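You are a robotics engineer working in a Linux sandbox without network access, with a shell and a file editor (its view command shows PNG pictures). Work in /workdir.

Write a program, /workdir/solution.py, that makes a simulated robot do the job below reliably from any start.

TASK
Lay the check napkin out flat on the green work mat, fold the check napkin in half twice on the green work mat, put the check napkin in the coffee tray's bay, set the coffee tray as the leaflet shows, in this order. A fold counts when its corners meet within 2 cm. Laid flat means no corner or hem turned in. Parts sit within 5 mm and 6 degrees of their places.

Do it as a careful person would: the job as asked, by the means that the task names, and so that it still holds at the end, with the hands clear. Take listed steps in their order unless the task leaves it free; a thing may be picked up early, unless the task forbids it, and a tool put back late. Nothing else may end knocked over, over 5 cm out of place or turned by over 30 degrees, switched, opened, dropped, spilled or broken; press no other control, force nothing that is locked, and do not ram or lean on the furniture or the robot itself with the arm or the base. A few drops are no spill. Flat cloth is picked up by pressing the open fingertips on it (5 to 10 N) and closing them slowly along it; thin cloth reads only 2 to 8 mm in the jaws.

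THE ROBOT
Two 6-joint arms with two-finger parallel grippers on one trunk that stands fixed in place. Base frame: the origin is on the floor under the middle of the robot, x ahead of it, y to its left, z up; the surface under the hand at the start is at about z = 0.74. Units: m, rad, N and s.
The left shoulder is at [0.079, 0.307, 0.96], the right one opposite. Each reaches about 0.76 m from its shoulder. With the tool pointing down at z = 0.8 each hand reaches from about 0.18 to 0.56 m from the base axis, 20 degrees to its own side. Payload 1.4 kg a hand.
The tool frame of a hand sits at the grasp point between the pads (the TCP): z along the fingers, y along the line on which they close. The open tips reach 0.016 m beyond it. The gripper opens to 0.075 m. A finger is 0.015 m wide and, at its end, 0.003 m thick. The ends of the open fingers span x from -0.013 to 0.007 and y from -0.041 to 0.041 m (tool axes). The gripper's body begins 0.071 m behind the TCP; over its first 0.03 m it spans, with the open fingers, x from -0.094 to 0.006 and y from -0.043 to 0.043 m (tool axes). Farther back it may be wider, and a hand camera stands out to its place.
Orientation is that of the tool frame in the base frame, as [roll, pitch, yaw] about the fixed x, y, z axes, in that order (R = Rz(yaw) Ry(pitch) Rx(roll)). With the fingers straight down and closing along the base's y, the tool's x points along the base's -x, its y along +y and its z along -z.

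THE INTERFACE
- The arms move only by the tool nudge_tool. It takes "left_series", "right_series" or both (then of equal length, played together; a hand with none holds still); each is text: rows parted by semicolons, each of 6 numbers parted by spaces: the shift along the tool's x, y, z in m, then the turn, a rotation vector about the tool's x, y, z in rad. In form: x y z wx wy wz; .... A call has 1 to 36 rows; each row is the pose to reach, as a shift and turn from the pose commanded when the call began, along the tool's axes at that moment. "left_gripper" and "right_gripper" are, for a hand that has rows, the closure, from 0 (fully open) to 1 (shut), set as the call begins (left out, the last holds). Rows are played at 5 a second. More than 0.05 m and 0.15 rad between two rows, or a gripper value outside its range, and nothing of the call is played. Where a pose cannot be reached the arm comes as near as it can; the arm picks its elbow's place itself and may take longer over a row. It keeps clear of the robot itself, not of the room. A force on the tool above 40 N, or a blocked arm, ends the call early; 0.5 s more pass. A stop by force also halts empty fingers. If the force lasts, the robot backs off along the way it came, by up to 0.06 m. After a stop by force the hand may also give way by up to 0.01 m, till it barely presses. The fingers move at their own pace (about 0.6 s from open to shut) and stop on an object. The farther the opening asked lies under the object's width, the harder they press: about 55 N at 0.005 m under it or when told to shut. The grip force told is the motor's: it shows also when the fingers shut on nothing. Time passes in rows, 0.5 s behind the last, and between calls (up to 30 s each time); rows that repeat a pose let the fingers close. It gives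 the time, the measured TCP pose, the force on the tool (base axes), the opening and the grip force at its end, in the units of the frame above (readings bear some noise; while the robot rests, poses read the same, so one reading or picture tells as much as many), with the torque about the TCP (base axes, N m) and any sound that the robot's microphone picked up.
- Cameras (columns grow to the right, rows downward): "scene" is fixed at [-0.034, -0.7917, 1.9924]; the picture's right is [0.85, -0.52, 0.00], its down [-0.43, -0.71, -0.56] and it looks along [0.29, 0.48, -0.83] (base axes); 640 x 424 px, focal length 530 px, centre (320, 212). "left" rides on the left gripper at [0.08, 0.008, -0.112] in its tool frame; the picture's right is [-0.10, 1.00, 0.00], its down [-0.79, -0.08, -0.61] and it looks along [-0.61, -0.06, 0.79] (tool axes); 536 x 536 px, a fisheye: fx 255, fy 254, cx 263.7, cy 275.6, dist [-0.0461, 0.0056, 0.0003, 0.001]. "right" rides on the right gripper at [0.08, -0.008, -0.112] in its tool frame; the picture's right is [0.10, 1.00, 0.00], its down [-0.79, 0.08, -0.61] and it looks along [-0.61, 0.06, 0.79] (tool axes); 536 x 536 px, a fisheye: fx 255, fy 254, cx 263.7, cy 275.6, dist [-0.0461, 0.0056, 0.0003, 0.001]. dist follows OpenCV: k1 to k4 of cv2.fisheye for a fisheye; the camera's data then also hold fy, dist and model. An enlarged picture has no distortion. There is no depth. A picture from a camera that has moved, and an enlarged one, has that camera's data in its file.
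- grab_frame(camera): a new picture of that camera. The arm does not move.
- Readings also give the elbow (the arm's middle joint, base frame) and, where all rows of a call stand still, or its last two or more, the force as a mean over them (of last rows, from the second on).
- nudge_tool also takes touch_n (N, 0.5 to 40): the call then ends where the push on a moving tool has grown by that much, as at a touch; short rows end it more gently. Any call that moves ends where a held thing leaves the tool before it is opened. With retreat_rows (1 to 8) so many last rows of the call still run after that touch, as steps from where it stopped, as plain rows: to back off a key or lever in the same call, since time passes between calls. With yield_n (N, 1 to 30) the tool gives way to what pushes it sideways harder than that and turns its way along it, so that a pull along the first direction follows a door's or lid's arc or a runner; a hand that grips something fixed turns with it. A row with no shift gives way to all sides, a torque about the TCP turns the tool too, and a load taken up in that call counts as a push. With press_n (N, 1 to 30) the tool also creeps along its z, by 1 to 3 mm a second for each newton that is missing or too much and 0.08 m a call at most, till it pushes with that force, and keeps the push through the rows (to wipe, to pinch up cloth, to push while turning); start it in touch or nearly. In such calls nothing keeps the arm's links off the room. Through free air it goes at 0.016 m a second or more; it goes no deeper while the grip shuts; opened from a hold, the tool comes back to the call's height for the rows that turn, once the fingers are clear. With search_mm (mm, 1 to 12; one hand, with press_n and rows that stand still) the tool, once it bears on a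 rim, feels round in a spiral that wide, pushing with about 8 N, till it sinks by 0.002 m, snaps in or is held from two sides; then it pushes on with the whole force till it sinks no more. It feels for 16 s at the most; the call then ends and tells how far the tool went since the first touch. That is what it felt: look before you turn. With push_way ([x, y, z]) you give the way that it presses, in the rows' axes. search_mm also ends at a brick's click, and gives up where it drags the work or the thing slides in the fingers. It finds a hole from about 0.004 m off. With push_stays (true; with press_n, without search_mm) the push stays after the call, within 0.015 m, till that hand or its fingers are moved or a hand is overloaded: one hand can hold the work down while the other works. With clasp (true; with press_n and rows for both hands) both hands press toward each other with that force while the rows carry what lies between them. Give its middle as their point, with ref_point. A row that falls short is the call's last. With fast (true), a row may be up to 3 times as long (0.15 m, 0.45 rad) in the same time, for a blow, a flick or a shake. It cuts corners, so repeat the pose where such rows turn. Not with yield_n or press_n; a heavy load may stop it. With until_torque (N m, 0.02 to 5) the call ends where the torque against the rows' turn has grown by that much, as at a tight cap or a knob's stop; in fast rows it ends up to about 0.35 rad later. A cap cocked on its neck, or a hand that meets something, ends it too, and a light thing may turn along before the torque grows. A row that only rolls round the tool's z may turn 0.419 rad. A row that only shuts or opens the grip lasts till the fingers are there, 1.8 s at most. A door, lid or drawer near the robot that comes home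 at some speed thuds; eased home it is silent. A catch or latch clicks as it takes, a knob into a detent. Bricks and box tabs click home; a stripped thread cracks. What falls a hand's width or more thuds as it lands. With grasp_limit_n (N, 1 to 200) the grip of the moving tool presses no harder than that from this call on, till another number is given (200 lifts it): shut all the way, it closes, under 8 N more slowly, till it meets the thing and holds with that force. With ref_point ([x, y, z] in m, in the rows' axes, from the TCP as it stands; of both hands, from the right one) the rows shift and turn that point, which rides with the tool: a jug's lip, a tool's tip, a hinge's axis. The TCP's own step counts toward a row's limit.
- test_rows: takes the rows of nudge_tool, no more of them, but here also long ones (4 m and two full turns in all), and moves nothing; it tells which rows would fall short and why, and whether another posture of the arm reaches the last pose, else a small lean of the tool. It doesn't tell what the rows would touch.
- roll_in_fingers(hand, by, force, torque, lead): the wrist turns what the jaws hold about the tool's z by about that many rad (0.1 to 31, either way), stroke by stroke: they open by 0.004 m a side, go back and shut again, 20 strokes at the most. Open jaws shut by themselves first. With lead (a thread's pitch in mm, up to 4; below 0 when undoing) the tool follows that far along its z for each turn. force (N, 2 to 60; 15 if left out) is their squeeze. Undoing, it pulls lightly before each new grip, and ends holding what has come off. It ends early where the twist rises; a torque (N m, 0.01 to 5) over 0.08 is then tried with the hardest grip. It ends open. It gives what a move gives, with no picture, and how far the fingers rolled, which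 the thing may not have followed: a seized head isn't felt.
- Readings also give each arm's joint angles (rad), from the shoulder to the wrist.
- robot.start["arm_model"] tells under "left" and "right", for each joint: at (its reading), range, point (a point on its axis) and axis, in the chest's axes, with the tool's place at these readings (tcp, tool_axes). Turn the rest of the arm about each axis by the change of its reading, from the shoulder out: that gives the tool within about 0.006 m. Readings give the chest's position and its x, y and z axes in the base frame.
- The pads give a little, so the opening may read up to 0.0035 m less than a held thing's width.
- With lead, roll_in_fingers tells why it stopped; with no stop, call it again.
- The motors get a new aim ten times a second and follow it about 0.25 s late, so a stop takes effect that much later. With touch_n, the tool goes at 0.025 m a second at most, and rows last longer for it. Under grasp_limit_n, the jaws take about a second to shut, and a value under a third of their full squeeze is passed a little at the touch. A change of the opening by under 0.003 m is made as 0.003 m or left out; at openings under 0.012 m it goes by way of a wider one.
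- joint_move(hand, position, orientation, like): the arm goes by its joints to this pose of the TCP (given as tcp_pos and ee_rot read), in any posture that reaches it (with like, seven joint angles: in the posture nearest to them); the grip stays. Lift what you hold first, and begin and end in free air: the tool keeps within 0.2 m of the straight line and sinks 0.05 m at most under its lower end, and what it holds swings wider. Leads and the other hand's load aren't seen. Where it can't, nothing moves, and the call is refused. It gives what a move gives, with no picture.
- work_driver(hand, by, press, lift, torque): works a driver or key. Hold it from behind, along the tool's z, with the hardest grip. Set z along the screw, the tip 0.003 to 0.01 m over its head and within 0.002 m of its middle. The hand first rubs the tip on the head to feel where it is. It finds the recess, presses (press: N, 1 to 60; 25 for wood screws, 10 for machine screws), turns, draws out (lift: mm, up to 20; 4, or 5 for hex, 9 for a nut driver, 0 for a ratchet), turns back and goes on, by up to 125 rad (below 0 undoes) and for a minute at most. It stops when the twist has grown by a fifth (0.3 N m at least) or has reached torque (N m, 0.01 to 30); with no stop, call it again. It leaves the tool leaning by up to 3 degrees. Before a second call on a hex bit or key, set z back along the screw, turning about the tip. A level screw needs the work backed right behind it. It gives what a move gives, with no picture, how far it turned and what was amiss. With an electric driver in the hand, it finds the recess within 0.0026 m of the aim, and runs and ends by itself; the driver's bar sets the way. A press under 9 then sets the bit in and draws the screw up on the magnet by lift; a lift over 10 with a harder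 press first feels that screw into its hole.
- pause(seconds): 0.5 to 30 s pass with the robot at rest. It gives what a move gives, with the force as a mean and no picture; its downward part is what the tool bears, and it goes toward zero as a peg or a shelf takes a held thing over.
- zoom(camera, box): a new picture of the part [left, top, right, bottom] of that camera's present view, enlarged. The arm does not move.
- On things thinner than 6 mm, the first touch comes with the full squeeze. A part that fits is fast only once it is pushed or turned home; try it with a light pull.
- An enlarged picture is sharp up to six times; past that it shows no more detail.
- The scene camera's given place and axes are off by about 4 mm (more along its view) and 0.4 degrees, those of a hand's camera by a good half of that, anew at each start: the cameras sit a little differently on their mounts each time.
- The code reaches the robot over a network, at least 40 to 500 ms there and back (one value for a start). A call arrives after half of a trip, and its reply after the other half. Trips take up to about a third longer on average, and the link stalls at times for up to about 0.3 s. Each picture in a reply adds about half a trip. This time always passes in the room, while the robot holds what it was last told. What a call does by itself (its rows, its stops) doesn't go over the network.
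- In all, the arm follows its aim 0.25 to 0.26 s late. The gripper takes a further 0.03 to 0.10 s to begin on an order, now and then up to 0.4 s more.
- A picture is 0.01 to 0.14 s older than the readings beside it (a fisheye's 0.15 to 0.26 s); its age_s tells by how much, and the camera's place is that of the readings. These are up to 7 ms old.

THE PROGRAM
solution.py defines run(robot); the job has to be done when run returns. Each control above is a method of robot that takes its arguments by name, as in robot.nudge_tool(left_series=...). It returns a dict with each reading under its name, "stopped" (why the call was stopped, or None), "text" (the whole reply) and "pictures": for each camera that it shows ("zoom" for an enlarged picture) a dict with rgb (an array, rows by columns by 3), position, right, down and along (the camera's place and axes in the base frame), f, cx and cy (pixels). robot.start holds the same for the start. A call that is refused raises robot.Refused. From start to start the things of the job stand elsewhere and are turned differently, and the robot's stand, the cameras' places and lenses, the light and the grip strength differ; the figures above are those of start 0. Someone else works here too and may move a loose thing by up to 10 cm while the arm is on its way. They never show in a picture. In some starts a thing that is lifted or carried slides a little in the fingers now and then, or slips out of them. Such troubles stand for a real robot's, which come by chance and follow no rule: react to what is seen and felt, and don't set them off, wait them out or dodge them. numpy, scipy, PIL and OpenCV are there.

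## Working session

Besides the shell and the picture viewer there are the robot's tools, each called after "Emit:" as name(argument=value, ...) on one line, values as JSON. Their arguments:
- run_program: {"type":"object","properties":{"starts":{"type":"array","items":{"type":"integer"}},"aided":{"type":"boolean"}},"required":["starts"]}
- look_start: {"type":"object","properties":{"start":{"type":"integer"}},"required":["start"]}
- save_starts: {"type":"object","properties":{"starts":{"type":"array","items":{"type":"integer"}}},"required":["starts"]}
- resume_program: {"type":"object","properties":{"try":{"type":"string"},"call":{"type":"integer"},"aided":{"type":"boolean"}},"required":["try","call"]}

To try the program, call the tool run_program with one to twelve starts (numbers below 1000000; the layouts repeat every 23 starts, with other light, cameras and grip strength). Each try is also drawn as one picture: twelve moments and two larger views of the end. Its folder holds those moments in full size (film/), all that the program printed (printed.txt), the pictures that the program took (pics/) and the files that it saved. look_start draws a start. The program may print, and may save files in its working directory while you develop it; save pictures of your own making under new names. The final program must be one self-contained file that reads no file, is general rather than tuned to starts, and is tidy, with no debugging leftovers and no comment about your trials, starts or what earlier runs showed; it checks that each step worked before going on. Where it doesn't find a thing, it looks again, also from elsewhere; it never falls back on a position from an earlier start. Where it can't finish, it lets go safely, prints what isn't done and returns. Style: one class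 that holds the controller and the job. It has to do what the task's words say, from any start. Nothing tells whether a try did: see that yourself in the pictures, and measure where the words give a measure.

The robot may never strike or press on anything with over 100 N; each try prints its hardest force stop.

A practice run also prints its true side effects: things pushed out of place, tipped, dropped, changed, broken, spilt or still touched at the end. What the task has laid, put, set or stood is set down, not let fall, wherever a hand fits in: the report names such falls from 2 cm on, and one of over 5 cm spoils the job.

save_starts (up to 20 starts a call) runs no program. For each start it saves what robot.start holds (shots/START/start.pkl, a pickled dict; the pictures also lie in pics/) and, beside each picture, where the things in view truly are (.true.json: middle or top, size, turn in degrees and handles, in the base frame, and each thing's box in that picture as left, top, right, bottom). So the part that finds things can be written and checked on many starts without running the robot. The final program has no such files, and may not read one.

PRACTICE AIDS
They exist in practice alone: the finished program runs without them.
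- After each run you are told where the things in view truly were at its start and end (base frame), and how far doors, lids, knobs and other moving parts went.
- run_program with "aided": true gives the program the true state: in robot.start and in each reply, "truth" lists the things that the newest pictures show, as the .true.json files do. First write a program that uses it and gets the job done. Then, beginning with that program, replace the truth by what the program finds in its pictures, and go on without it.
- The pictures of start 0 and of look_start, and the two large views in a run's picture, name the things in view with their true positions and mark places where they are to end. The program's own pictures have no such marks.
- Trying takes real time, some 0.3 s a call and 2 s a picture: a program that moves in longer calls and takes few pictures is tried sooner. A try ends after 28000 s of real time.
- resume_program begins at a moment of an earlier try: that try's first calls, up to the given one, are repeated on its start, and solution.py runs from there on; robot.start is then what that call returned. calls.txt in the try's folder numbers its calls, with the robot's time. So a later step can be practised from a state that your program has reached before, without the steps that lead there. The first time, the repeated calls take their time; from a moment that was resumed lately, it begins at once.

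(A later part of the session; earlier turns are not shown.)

View /workdir/v/a.png

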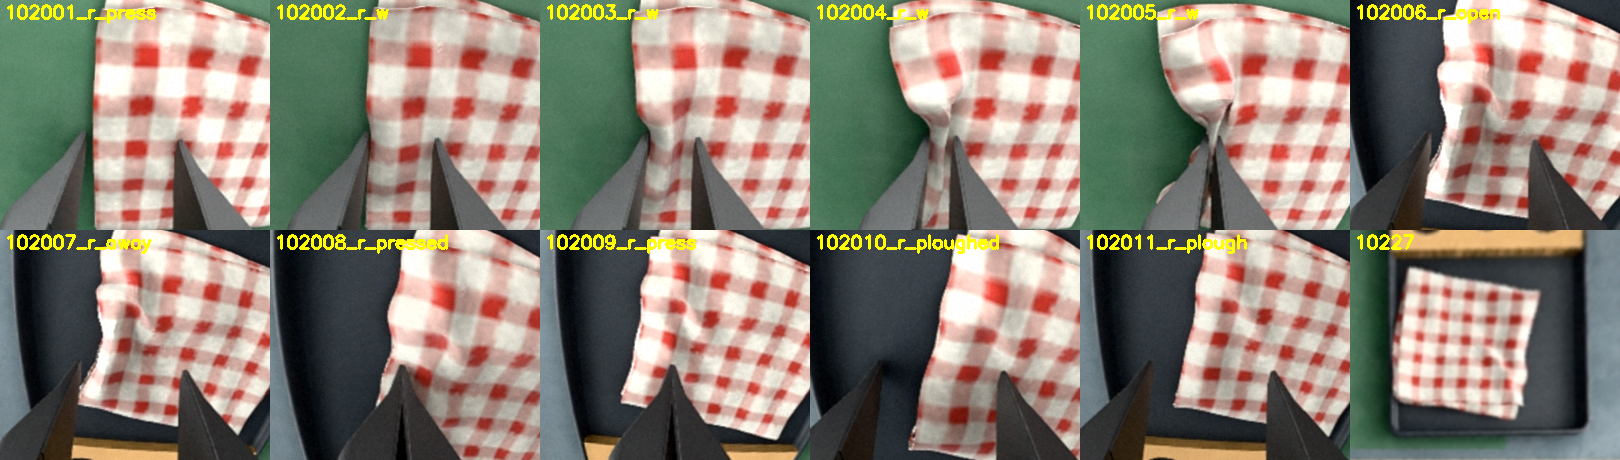

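```bash
cd /workdir && wc -l src/*.py
```

```text
    76 src/a_head.py
   197 src/b_geom.py
    95 src/c_tray.py
   224 src/d_napkin.py
   118 src/dev.py
   178 src/e_parts.py
   426 src/k_motion.py
   443 src/l_cloth.py
   238 src/m_parts.py
  1995 total
```

```bash
cd /workdir && cat src/l_cloth.py
```

```text
    # ------------------------------------------------------------ handling the napkin

    def read_napkin(self, view, middle, half=0.29):
        off_limits = [(self.tray, TRAY_HALF + 0.008), (self.crockery, CROCKERY_HALF + 0.008)]
        return read_napkin(view, middle, off_limits, half)

    def find_napkin(self):
        """Look at the napkin from above, and from elsewhere till a view shows all of it."""
        work = self.work + [NAPKIN / 2, 0]
        place, best = self.napkin_at, None
        for hand, z, back, aside in (("right", 1.04, 0.12, 0), ("right", 1.08, 0.12, -0.15), ("left", 1.06, 0.12, 0.1),
                                     ("left", 1.08, 0.18, 0.25), ("right", 1.08, 0.18, -0.3)):
            place = place if best or place is self.napkin_at and not aside else work + [0, aside]
            self.travel({h: self.viewpoint(h, place, z, back) if h == hand else self.parked(h) for h in HANDS}, hold=1)
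            napkin = self.read_napkin(self.look(hand), place)
            if napkin and (not best or napkin["area"] > best["area"] or napkin["cut"].sum() < 8):
                best, place = napkin, napkin["middle"]
                if napkin["cut"].sum() < 8:
                    break
        if not best:
            raise Trouble("the napkin isn't found")
        self.napkin_at = best["middle"]
        return best

    def refined(self, hand, napkin, place):
        """A place on the napkin, corrected by a close look from the hand that hovers over it."""
        closer = self.read_napkin(self.look(hand), place, 0.25)
        ahead = -0.012 * self.goal[hand][1][:2, 0]
        shift, fit = shift_between(napkin, closer, place + ahead) if closer else (np.zeros(2), 0)
        self.pr("SHIFT", hand, shift, fit)
        if fit < 0.7 or length(shift) > 0.035:
            raise Trouble("the napkin has moved")
        return place + shift

    def holds_cloth(self, hand):
        return 0.0007 < self.width(hand) < 0.02

    def press_on_cloth(self, grips, shifts=None, opening=None):
        """Press the fingertips on the mat. The arms give a little toward their shoulders."""
        poses = {}
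        for hand, (place, *stance) in grips.items():
            place = place + 0.002 * unit(place - self.shoulder(hand)) + (shifts[hand] if shifts else 0)
            poses[hand] = standing(place, 0.002, *stance)
        self.move(poses, pace=0.015, opening=opening, push=dict.fromkeys(grips, -7 * UP), slips=True)

    def work_jaws(self, grips, start, end, outward):
        """Take the pressed jaws from one opening to another, while each hand moves so that only
        its outward fingertip slides."""
        for width in np.linspace(start, end, 5)[1:]:
            shifts = {hand: (width - start) / 2 * outward[hand] for hand in grips}
            self.press_on_cloth(grips, shifts, dict.fromkeys(grips, width) if end > start else None)
            if end < start:
                self.jaws(dict.fromkeys(grips, width), grasp_limit_n=30, slips=True)

    def hover(self, grips, opening):
        """Go over grips, which map a hand to (place, heading, lean[, tilt]), to look closely."""
        poses = {hand: standing(place, 0.085, *stance) for hand, (place, *stance) in grips.items()}
        self.travel({**{hand: self.parked(hand) for hand in HANDS}, **poses},
                    opening=dict.fromkeys(grips, opening), hold=1)

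    def come_down(self, grips):
        self.move({hand: standing(place, 0.022, *stance) for hand, (place, *stance) in grips.items()}, pace=0.03)
        self.settle(grips, within=0.002, tries=2)
        self.press_on_cloth(grips)

    def centre(self, hand, napkin, aim, grip):
        """Come down anew till a place on the napkin lies midway between the pressed fingertips."""
        place, *stance = grip
        for left in (2, 1, 0):
            tip, axes = self.pose(hand)
            miss = (self.refined(hand, napkin, aim) - tip[:2]) @ axes[:2, 1]
            self.pr("MISS", hand, (1000 * miss * axes[:2, 1]).round(1), self.reply[hand + "_moment"], self.width(hand))
            if abs(miss) < 0.002 or not left:
                return
            place = place + 0.8 * miss * axes[:2, 1]
            self.come_down({hand: (place, *stance)})

    def pinch(self, napkin, aims, outward=None, exact=False):
        """Pinch up the napkin at the grips over which the hands hover. With outward, only the
        fingertip on that side slides."""
        grips = {hand: (self.refined(hand, napkin, place), *stance) for hand, (place, *stance) in aims.items()}
        self.come_down(grips)
        for hand in grips if exact else ():
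            self.centre(hand, napkin, aims[hand][0], grips[hand])
        self.snap("press")
        if outward:
            self.work_jaws(grips, SCOOP, 0, outward)
        for limit in (30, 200):
            self.jaws(dict.fromkeys(grips, 0), grasp_limit_n=limit, slips=True)
        self.snap("shut")
        self.move({hand: self.raised(hand, TABLE + 0.012) for hand in grips}, pace=0.01, slips=True)
        self.pr("W", [self.width(hand) for hand in grips])
        if not all(map(self.holds_cloth, grips)):
            raise Trouble("a pinch came up empty")

    def scoop(self, napkin, edge, inward, heading):
        """Take all layers at an edge: one fingertip holds them down while the other, set on the
        mat beside them, pushes them up against it. Gives the place of the grip."""
        grips = {"right": (edge + (PLEAT - SCOOP / 2) * inward, heading, 0, 2.5 * inward @ way(heading + 90))}
        self.hover(grips, SCOOP)
        self.pinch(napkin, grips, {"right": -inward})
        return self.goal["right"][0][:2]

    def let_go(self, opening=PINCH):
        self.jaws(dict.fromkeys(HANDS, opening))
        self.snap("open")
        self.move({hand: self.raised(hand) for hand in HANDS})

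    def span(self):
        return length(self.pose("left")[0] - self.pose("right")[0])

    def held(self, grips, middle, z, span, along=90, lean=10):
        """Both hands' poses, with the line from the right to the left one turned to a heading."""
        turn = wrap(along - heading_of(grips["left"][0] - grips["right"][0]))
        poses = {}
        for hand, (_, heading, _) in grips.items():
            place = middle + SIDE[hand] * span / 2 * way(along)
            bearing = heading_of(place - self.shoulder(hand))
            heading = bearing + np.clip(wrap(heading - bearing) + turn, -103, 103)
            facing = -SIDE[hand] * way(along) @ way(heading)
            poses[hand] = at_height(place, TABLE + z), pointing(heading, lean + facing * np.clip(250 * (0.24 - span), 0, 25))
        return poses

    def lay(self, grips, start, end, drop, span, tilt, swing=None):
        """Lay what hangs by its drop from both hands, drawing it from one place to another. The
        fingertips tilt ahead, so that a hem can't roll under, or back, so that a fold lies even.
        Where stubs hang beside the grips, the hands swing (back, inward) as these land."""
        run, back = length(end - start), unit(start - end)
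        spare = max(run - drop - 0.02, 0)
        steps = [(run, drop + 0.015, 0), (run - 0.03 - 0.7 * spare, drop - 0.015 - 0.2 * spare, 0),
                 (0.058 + 0.5 * spare, 0.055, 0)]
        if swing:
            rear, slack = swing[0], np.clip(span - 0.178, 0, 2 * swing[1])
            steps += [(0.03, 0.042, 0), (0.008 - 0.3 * rear, 0.034, 0), (0.008 + 0.35 * rear, 0.02, 0.7 * slack),
                      (0.008 + 0.7 * rear, 0.008, slack), (0.008 + 0.7 * rear, 0.004, slack), (0, 0.004, 0)]
        else:
            steps += [(0.008 + 0.5 * spare, 0.02, 0), (0.004, 0.012, 0), (0, 0.006, 0)]
        tilted = rotation(np.radians(tilt) * np.cross(UP, np.r_[back, 0]))
        poses = [{hand: (tip, tilted @ axes if z < 0.06 else axes)
                  for hand, (tip, axes) in self.held(grips, end + short * back, z, span - slack).items()}
                 for short, z, slack in steps]
        self.move(poses[0], pace=0.035, hold=3)
        self.snap("high")
        for part, pace in ((poses[1:5], 0.028), (poses[5:], 0.009)) if swing else ((poses[1:], 0.028),):
            self.move({hand: [pose[hand] for pose in part] for hand in HANDS}, pace=pace)
            self.snap("down")

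    def grips_near(self, hand, napkin, tip, line):
        """Grips on a tip of the outline, as (cost, (place, heading, lean)). A pinch takes best
        where it closes along the weave with both fingertips on the cloth."""
        places = napkin["places"][napkin["mask"] & (length(napkin["places"] - tip) < 0.06)]
        places = places[np.argsort(length(places - tip))]
        weave = looked_up(napkin, "weave", places).mean()
        inward = unit(places.mean(0) - tip)
        options = [(tip + 0.02 * inward, heading_of(inward) + turn, cost)
                   for turn, cost in ((0, 50), (180, 55), (45, 75), (-45, 75), (90, 90), (-90, 90))]
        for heading in np.degrees(np.angle(weave)) / 4 + np.arange(0, 360, 90) if abs(weave) > 0.4 else ():
            fits = pinchable(napkin, places, heading)
            if fits.any() and length(places[fits.argmax()] - tip) < 0.048:
                options.append((places[fits.argmax()], heading, 12 * abs(np.sin(np.radians(heading - line)))))
        grips = []
        for place, heading, cost in sorted(options, key=lambda option: option[2]):
            stance = len(grips) < 3 and self.stance(
                hand, place, [(heading + turn, abs(turn)) for turn in (0, 10, -10)], most_lean=40)
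            for lean in (stance[1], stance[1] + 20) if stance else ():
                if lean <= 40:
                    grips.append((cost + 0.7 * lean, (place, stance[0], lean)))
        return grips

    def has_room(self, grips):
        """Whether the hands can take these grips and carry the napkin by them."""
        span = length(grips["left"][0] - grips["right"][0])
        poses = [{hand: standing(place, z, *stance) for hand, (place, *stance) in grips.items()} for z in (0, 0.11)]
        poses.append(self.held(grips, self.work + [0.15, 0], 0.33, span - PINCH))
        return span > 0.12 and all(self.room(pose, spare=0.025) > 0.008 for pose in poses)

    def hem_grips(self, napkin, tried):
        """Grips that close along the best far hem near its two ends, or None. Hems near the places
        in tried come last."""
        plans = []
        for worth, ends in hems_of(napkin) if napkin["area"] > 0.37 else ():
            grips = {}
            for hand, (place, heading) in zip(HANDS, ends[::-1]):
                stance = self.stance(hand, place, [(heading - 90 + turn, abs(turn)) for turn in (0, 10, -10)])
                if stance and abs(wrap(heading - 90)) < 65:
                    grips[hand] = place, *stance
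            if len(grips) == 2 and length(ends[0][0] - ends[1][0]) > 0.205 and self.has_room(grips):
                middle = (ends[0][0] + ends[1][0]) / 2
                cost = sum(0.1 * abs(heading) + 0.2 * lean for _, heading, lean in grips.values())
                cost += sum(25 * (length(middle - place) < 0.07) for place in tried)
                plans.append((500 * worth - cost, len(plans), grips))
                self.pr("  hem", round(500 * worth), round(cost), [(g[0].round(3), round(g[1]), g[2]) for g in grips.values()])
        return max(plans)[2] if plans and max(plans)[0] > 0 else None

    def tip_grips(self, napkin, tried):
        """Grips on both ends of the napkin's longest reach that the hands can get at."""
        pairs = [(length(left - right) - 0.1 * abs(unit(left - right)[0])
                  - sum(0.2 * (length((left + right) / 2 - place) < 0.03) for place in tried), left, right)
                 for left, right in permutations(tips_of(napkin), 2) if left[1] > right[1]]
        for _, left, right in sorted(pairs, key=lambda pair: -pair[0]):
            line = heading_of(left - right)
            choices = product(self.grips_near("left", napkin, left, line), self.grips_near("right", napkin, right, line))
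            for choice in sorted(choices, key=lambda choice: choice[0][0] + choice[1][0]):
                grips = dict(zip(HANDS, (grip for _, grip in choice)))
                if self.has_room(grips):
                    return grips
        raise Trouble("the napkin is out of reach")

    def hang(self, grips, z=0.345):
        """Lift the napkin and draw it taut between the hands. Gives their distance."""
        over = self.work + [0.15, 0]
        span = min(self.span() - 0.006, 0.29)
        self.travel(self.held(grips, over, z, span), height=TABLE + 0.15, pace=0.035)
        while span < 0.34 and span - self.span() < 0.006:
            span += 0.008 if span < 0.25 else 0.012
            self.move(self.held(grips, over, z, span))
        self.pr("SPAN", span, self.span())
        self.nap("hang")
        return self.span() - 0.003

    def spread_by_tips(self, napkin, grips):
        """Lift the heap by two tips and draw it out toward the robot."""
        self.hover(grips, PINCH)
        self.pinch(napkin, grips)
        span = self.hang(grips)
        self.lay(grips, self.work + [0.36, 0], self.work + [0.026, 0], 0.24 if span > 0.3 else 0.3, span, 30)
        self.let_go()

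    def spread_by_hem(self, napkin, grips):
        """Lift the napkin by a hem, lay it down with the same face up and stroke out the pinches."""
        left, right = (grips[hand][0] for hand in HANDS)
        self.hover(grips, PINCH)
        self.pinch(napkin, {"left": grips["left"]})
        tip, axes = self.goal["left"]
        self.move({"left": (at_height(tip[:2] + 0.015 * unit(right - left), TABLE + 0.04), axes)}, pace=0.015)
        self.pinch(napkin, {"right": grips["right"]})
        span = self.hang(grips)
        start, end = self.work - [0.05, 0], self.work + [0.31, 0]
        down = {}
        for hand in HANDS:
            place = end + SIDE[hand] * span / 2 * way(90)
            down[hand] = place, *(self.stance(hand, place, [(0, 0), (-10 * SIDE[hand], 10)], (TABLE, TABLE + 0.05)) or (0, 45))
        self.lay(grips, start, end, 0.32, span, max(lean for _, _, lean in down.values()) - 10,
                 swing=(0.02, 0.026))
        self.press_on_cloth(down)
        self.work_jaws(down, 0, PINCH + 0.002, {hand: SIDE[hand] * way(90) for hand in HANDS})
        self.snap("ironed")
        self.move({hand: self.raised(hand) for hand in HANDS})

    def spread_by_sides(self, napkin):
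        """Lift the napkin by both sides and lay it down double, the top half the longer. Both
        halves hang free and are drawn out, which undoes what is turned in at their hems."""
        line, grips = 90 + weave_heading(napkin), {}
        for hand in HANDS:
            places = napkin["middle"] + 0.025 * way(line + 90) + SIDE[hand] * np.arange(0, 0.2, CELL)[:, None] * way(line)
            heading = line + 90 + 90 * SIDE[hand]
            grips[hand] = places[np.flatnonzero(np.r_[True, pinchable(napkin, places[1:], heading)])[-1]], heading, 10
        if not self.has_room(grips):
            raise Trouble("the napkin's sides are out of reach")
        self.hover(grips, PINCH)
        self.pinch(napkin, grips)
        self.lay(grips, self.work + [0.3, 0], self.work, 0.215, self.hang(grips, 0.25), -25)
        self.let_go(0.02)

    def turn_napkin(self, napkin, angle):
        """Turn the napkin under two fingertips and slide it to the work place."""
        def fingertips(middle, radius, turned, z):
            return {hand: standing(middle + SIDE[hand] * radius * way(90 + turned), z, turned - 20 * SIDE[hand])
                    for hand in HANDS}

        start, end = napkin["middle"], self.work + [NAPKIN / 2, 0]
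        detour = np.array([min(end[0], self.mat_edge + 0.23), end[1]]) - (start + end) / 2
        angle = np.clip(1.12 * angle, -115, 115)        # the cloth falls behind
        radii = np.arange(0.09, 0.161, 0.005)
        depths = [looked_up(napkin, "depth", start + side * radii[:, None] * way(90 - angle / 2)) for side in (-1, 1)]
        radius = radii[np.minimum(*depths) > 0.025].max(initial=0.09)
        push = dict.fromkeys(HANDS, -7 * UP)
        self.travel(fingertips(start, radius, -angle / 2, 0.035), opening=dict.fromkeys(HANDS, 0))
        self.move(fingertips(start, radius, -angle / 2, 0.002), pace=0.012, push=push)
        path = [fingertips(start + share * (end - start) + np.sin(np.pi * share) * detour, radius,
                           (share - 0.5) * angle, 0.002) for share in np.linspace(0.125, 1, 8)]
        self.move({hand: [poses[hand] for poses in path] for hand in HANDS}, pace=0.018, push=push)
        self.move({hand: self.raised(hand) for hand in HANDS})

    def spread(self, napkin):
        """One step toward lying flat. A heap is drawn out by its tips and then by a hem. What
        stays turned in after that is brought to the front or back, and hung from the sides."""
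        self.napkin_at = self.work + [NAPKIN / 2, 0]
        if napkin["area"] > 0.66 and self.last_step != "sides":
            angle = best_turn(napkin)
            if self.last_step != "turn" and (abs(angle) > 25 or length(napkin["middle"] - self.napkin_at) > 0.07):
                self.last_step = "turn"
                return self.turn_napkin(napkin, angle)
            self.last_step = "sides"
            return self.spread_by_sides(napkin)
        self.last_step = "hem"
        grips, spread = self.hem_grips(napkin, self.tried), self.spread_by_hem
        if not grips:
            grips, spread = self.tip_grips(napkin, self.tried), self.spread_by_tips
        self.tried = self.tried[-3:] + [(grips["left"][0] + grips["right"][0]) / 2]
        spread(napkin, grips)
        self.tried = []

    def fold_lengthwise(self, napkin):
        """Pinch up both ends of the middle line, lift the napkin by them and lay it down double."""
        middles = side_middles(napkin)
        first = (middles @ way(90)).argmax()
        right, left = halving_thread(napkin, heading_of(middles[first] - middles[first - 2]))
        line = heading_of(left - right)
        grips = {hand: (end - SIDE[hand] * self.P.get("inset", 0.023) * way(line), line + 90 + 90 * SIDE[hand], 10)
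                 for hand, end in zip(HANDS, (left, right))}
        self.hover(grips, self.P.get("ridge", 0.034))
        self.pinch(napkin, grips, exact=True)
        left, right = (self.goal[hand][0][:2] for hand in HANDS)
        span = length(left - right)
        self.move(self.held(grips, (left + right) / 2, 0.205, span, line), pace=0.025)
        self.pr("SPAN", span, self.span())
        self.nap("hang")
        self.lay(grips, self.fold_at + [0.255, 0], self.fold_at, 0.175, span, -25)
        self.let_go(0.02)
        self.napkin_at = self.fold_at + [NAPKIN / 4, 0]

    def fold_over(self, napkin):
        """Carry the left end of the doubled napkin over onto the right one, turning the hand with
        it. The grip leaves the hem curled back, so that is smoothed out."""
        hand = "right"
        end, start = sorted(side_middles(napkin), key=lambda middle: middle[1])[::3]
        across, heading = unit(end - start), heading_of(start - end) - 90
        landing = end - (PLEAT + 0.002) * across
        self.hover({hand: (landing, heading)}, SCOOP)
        landing = self.refined(hand, napkin, landing)
        grip = self.scoop(napkin, start, across, heading)
        radius = length(landing - grip) / 2
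        self.move({hand: [standing(grip + (1 - np.cos(np.radians(angle))) / 2 * (landing - grip),
                                   0.013 + 0.85 * radius * np.sin(np.radians(angle)) ** 1.3, heading,
                                   tilt=np.interp(angle, [60, 160], [0, 55]))
                          for angle in (15, 35, 60, 90, 120, 145, 165, 180)]}, pace=0.02)
        self.jaws({hand: 0.016})
        tip, axes = self.goal[hand]
        self.move({hand: (tip - 0.07 * axes[:, 2] + 0.02 * UP, axes)}, pace=0.02)
        self.lay4("out")
        for aside in (0.055, 0, -0.055):
            self.smooth(landing + PLEAT * across + aside * way(heading), heading)
        self.napkin_at = end - NAPKIN / 4 * across

    def smooth(self, hem, heading):
        """Hold the napkin down near its fold with the left hand, and wipe its top half out to the
        right, past a place on its hem, with one fingertip of the right hand."""
        def pin(z):
            return standing(hem + 0.145 * way(heading + 90), z, heading, tilt=-45)

        def wipe(short, z):
            return standing(hem + (short - JAW / 2) * way(heading + 90), z, heading, tilt=-6)

        self.travel({"left": pin(0.03), "right": wipe(0.095, 0.05)}, TABLE + 0.06, opening={"left": 0, "right": JAW})
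        self.move({"left": pin(0.003)}, pace=0.015, push={"left": -9 * UP})
        self.move({"right": [wipe(0.095, 0.024), wipe(0.095, 0.002), wipe(-0.012, 0.002)]}, pace=0.013)
        self.move({hand: self.raised(hand, TABLE + 0.06) for hand in HANDS})
        self.lay4("smoothed")

    def put_in_bay(self, napkin):
        """Take the folded napkin by its far hems, turn it to the right and draw it over the rim
        into the bay. Held by its hems, its layers can't shift."""
        hand = "right"
        folds, hems = sorted(side_middles(napkin), key=lambda middle: middle[0])[::3]
        heading = heading_of(hems - folds) + 90
        grip = self.scoop(napkin, hems, unit(folds - hems), heading)
        self.travel({hand: standing(grip + [0.01, 0], 0.06, heading)}, TABLE + 0.06, pace=0.022)
        left = way(self.tray[2] + 90)
        end = placed(self.tray, [BAY, 0]) - (NAPKIN / 4 - PLEAT) * left
        rim = end + 0.19 * left
        turned = grip + min(length(rim - grip) / 2, 0.1) * unit(rim - grip) + [0.03, 0]
        self.move({hand: [standing(turned, 0.06, (heading + 2 * self.tray[2]) / 3)] + [
            standing(place, z, self.tray[2]) for place, z in ((rim, 0.06), (end + 0.04 * left, 0.06), (end, 0.026))]},
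            pace=0.022)
        self.jaws({hand: 0.06})
        self.move({hand: self.raised(hand)})

    def napkin_in_bay(self):
        """What a view from above shows of the napkin in and round the bay, or None."""
        bay = placed(self.tray, [BAY, 0])
        self.travel({"right": self.viewpoint("right", bay, 1.02), "left": self.parked("left")}, hold=1)
        view = self.look("right")
        self.sight_tray(view)
        return read_napkin(self.calibrated(view), bay, [], 0.22)

    def folds_in(self, napkin):
        """How many even folds the napkin's outline shows, or None where it isn't neat."""
        corners, short, stray = quadrangle(napkin)
        sides = np.sort(length(corners - np.roll(corners, 1, 0)))
        self.pr("QUAD area %.2f" % napkin["area"], corners.round(3).tolist(), "short", short.round(3), "stray %.3f" % stray, "sides", sides.round(3))
        for folds, (parts, leeway) in enumerate((([1, 1, 1, 1], 0.01), ([2, 2, 1, 1], 0.012), ([2, 2, 2, 2], 0.016))):
            if max(short.max(), stray) < leeway and np.abs(sides - NAPKIN / np.array(parts)).max() < leeway + 0.007:
                return folds
        return None

    def release_napkin(self):
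        """After a failed step: set the napkin down on the mat, open the jaws and take the hands apart."""
        apart = 0.01 * unit((self.pose("left")[0] - self.pose("right")[0]) * [1, 1, 0])
        if self.room(self.goal) < 0.03:
            self.attempt(self.move, {hand: (tip + SIDE[hand] * apart, axes) for hand, (tip, axes) in self.goal.items()})
        holding = {hand: self.goal[hand] for hand in HANDS if self.holds_cloth(hand)}
        if any(tip[2] > TABLE + 0.05 for tip, _ in holding.values()):
            shift = self.work + [0.2, 0] - np.mean([tip[:2] for tip, _ in holding.values()], 0)
            if len(holding) == 1:
                free = next(hand for hand in HANDS if hand not in holding)
                self.attempt(self.travel, {free: self.parked(free)})
            self.attempt(self.move, {hand: [(at_height(tip[:2] + shift, tip[2]), axes),
                                            (at_height(tip[:2] + shift - [0.05, 0], TABLE + 0.03), axes)]
                                     for hand, (tip, axes) in holding.items()}, pace=0.03)
        self.attempt(self.let_go)
        self.withdraw()

    def clear_the_mat(self):
        """Choose where to work, clear of the crockery, and slide the coffee tray to the right of it."""
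        crockery = placed(self.crockery, CROCKERY_HALF * np.array([[1, -1], [-1, -1]]))[:, 1].min()
        self.work = np.array([max(self.mat_edge + 0.035, 0.295), min(0.0, crockery - 0.25)])
        x = max(self.mat_edge + 0.03, 0.305)
        self.fold_at = np.array([x, min(self.work[1], np.sqrt(0.512 ** 2 - (x + 0.066) ** 2) - 0.415)])
        self.napkin_at = self.work + [NAPKIN / 2, 0]
        self.aside = np.array([min(self.work[0] + 0.2, self.mat_edge + 0.28),
                               min(self.work[1] - 0.42, self.fold_at[1] - 0.39), 0])
        self.beside = np.array([max(self.mat_edge + 0.14, 0.34), min(crockery - 0.24, 0.05), 90])
        self.home = self.tray
        self.slide_tray(self.aside)

    def do_napkin(self):
        """Flatten, fold and stow the napkin. A step that leaves it untidy starts this anew."""
        folds = None
        for _ in range(self.P.get("steps", 24)):
            try:
                napkin = self.find_napkin()
                seen = self.folds_in(napkin)
                folds = seen if seen == 0 or (folds is not None and seen in (folds, folds + 1)) else None
                self.lay4("folds %s" % folds)
                if folds == 2:
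                    return self.put_in_bay(napkin)
                {None: self.spread, 0: self.fold_lengthwise, 1: self.fold_over}[folds](napkin)
            except Trouble as trouble:
                self.pr("FAILED", trouble)
                self.release_napkin()
        raise Trouble("the napkin doesn't come out neat")
```

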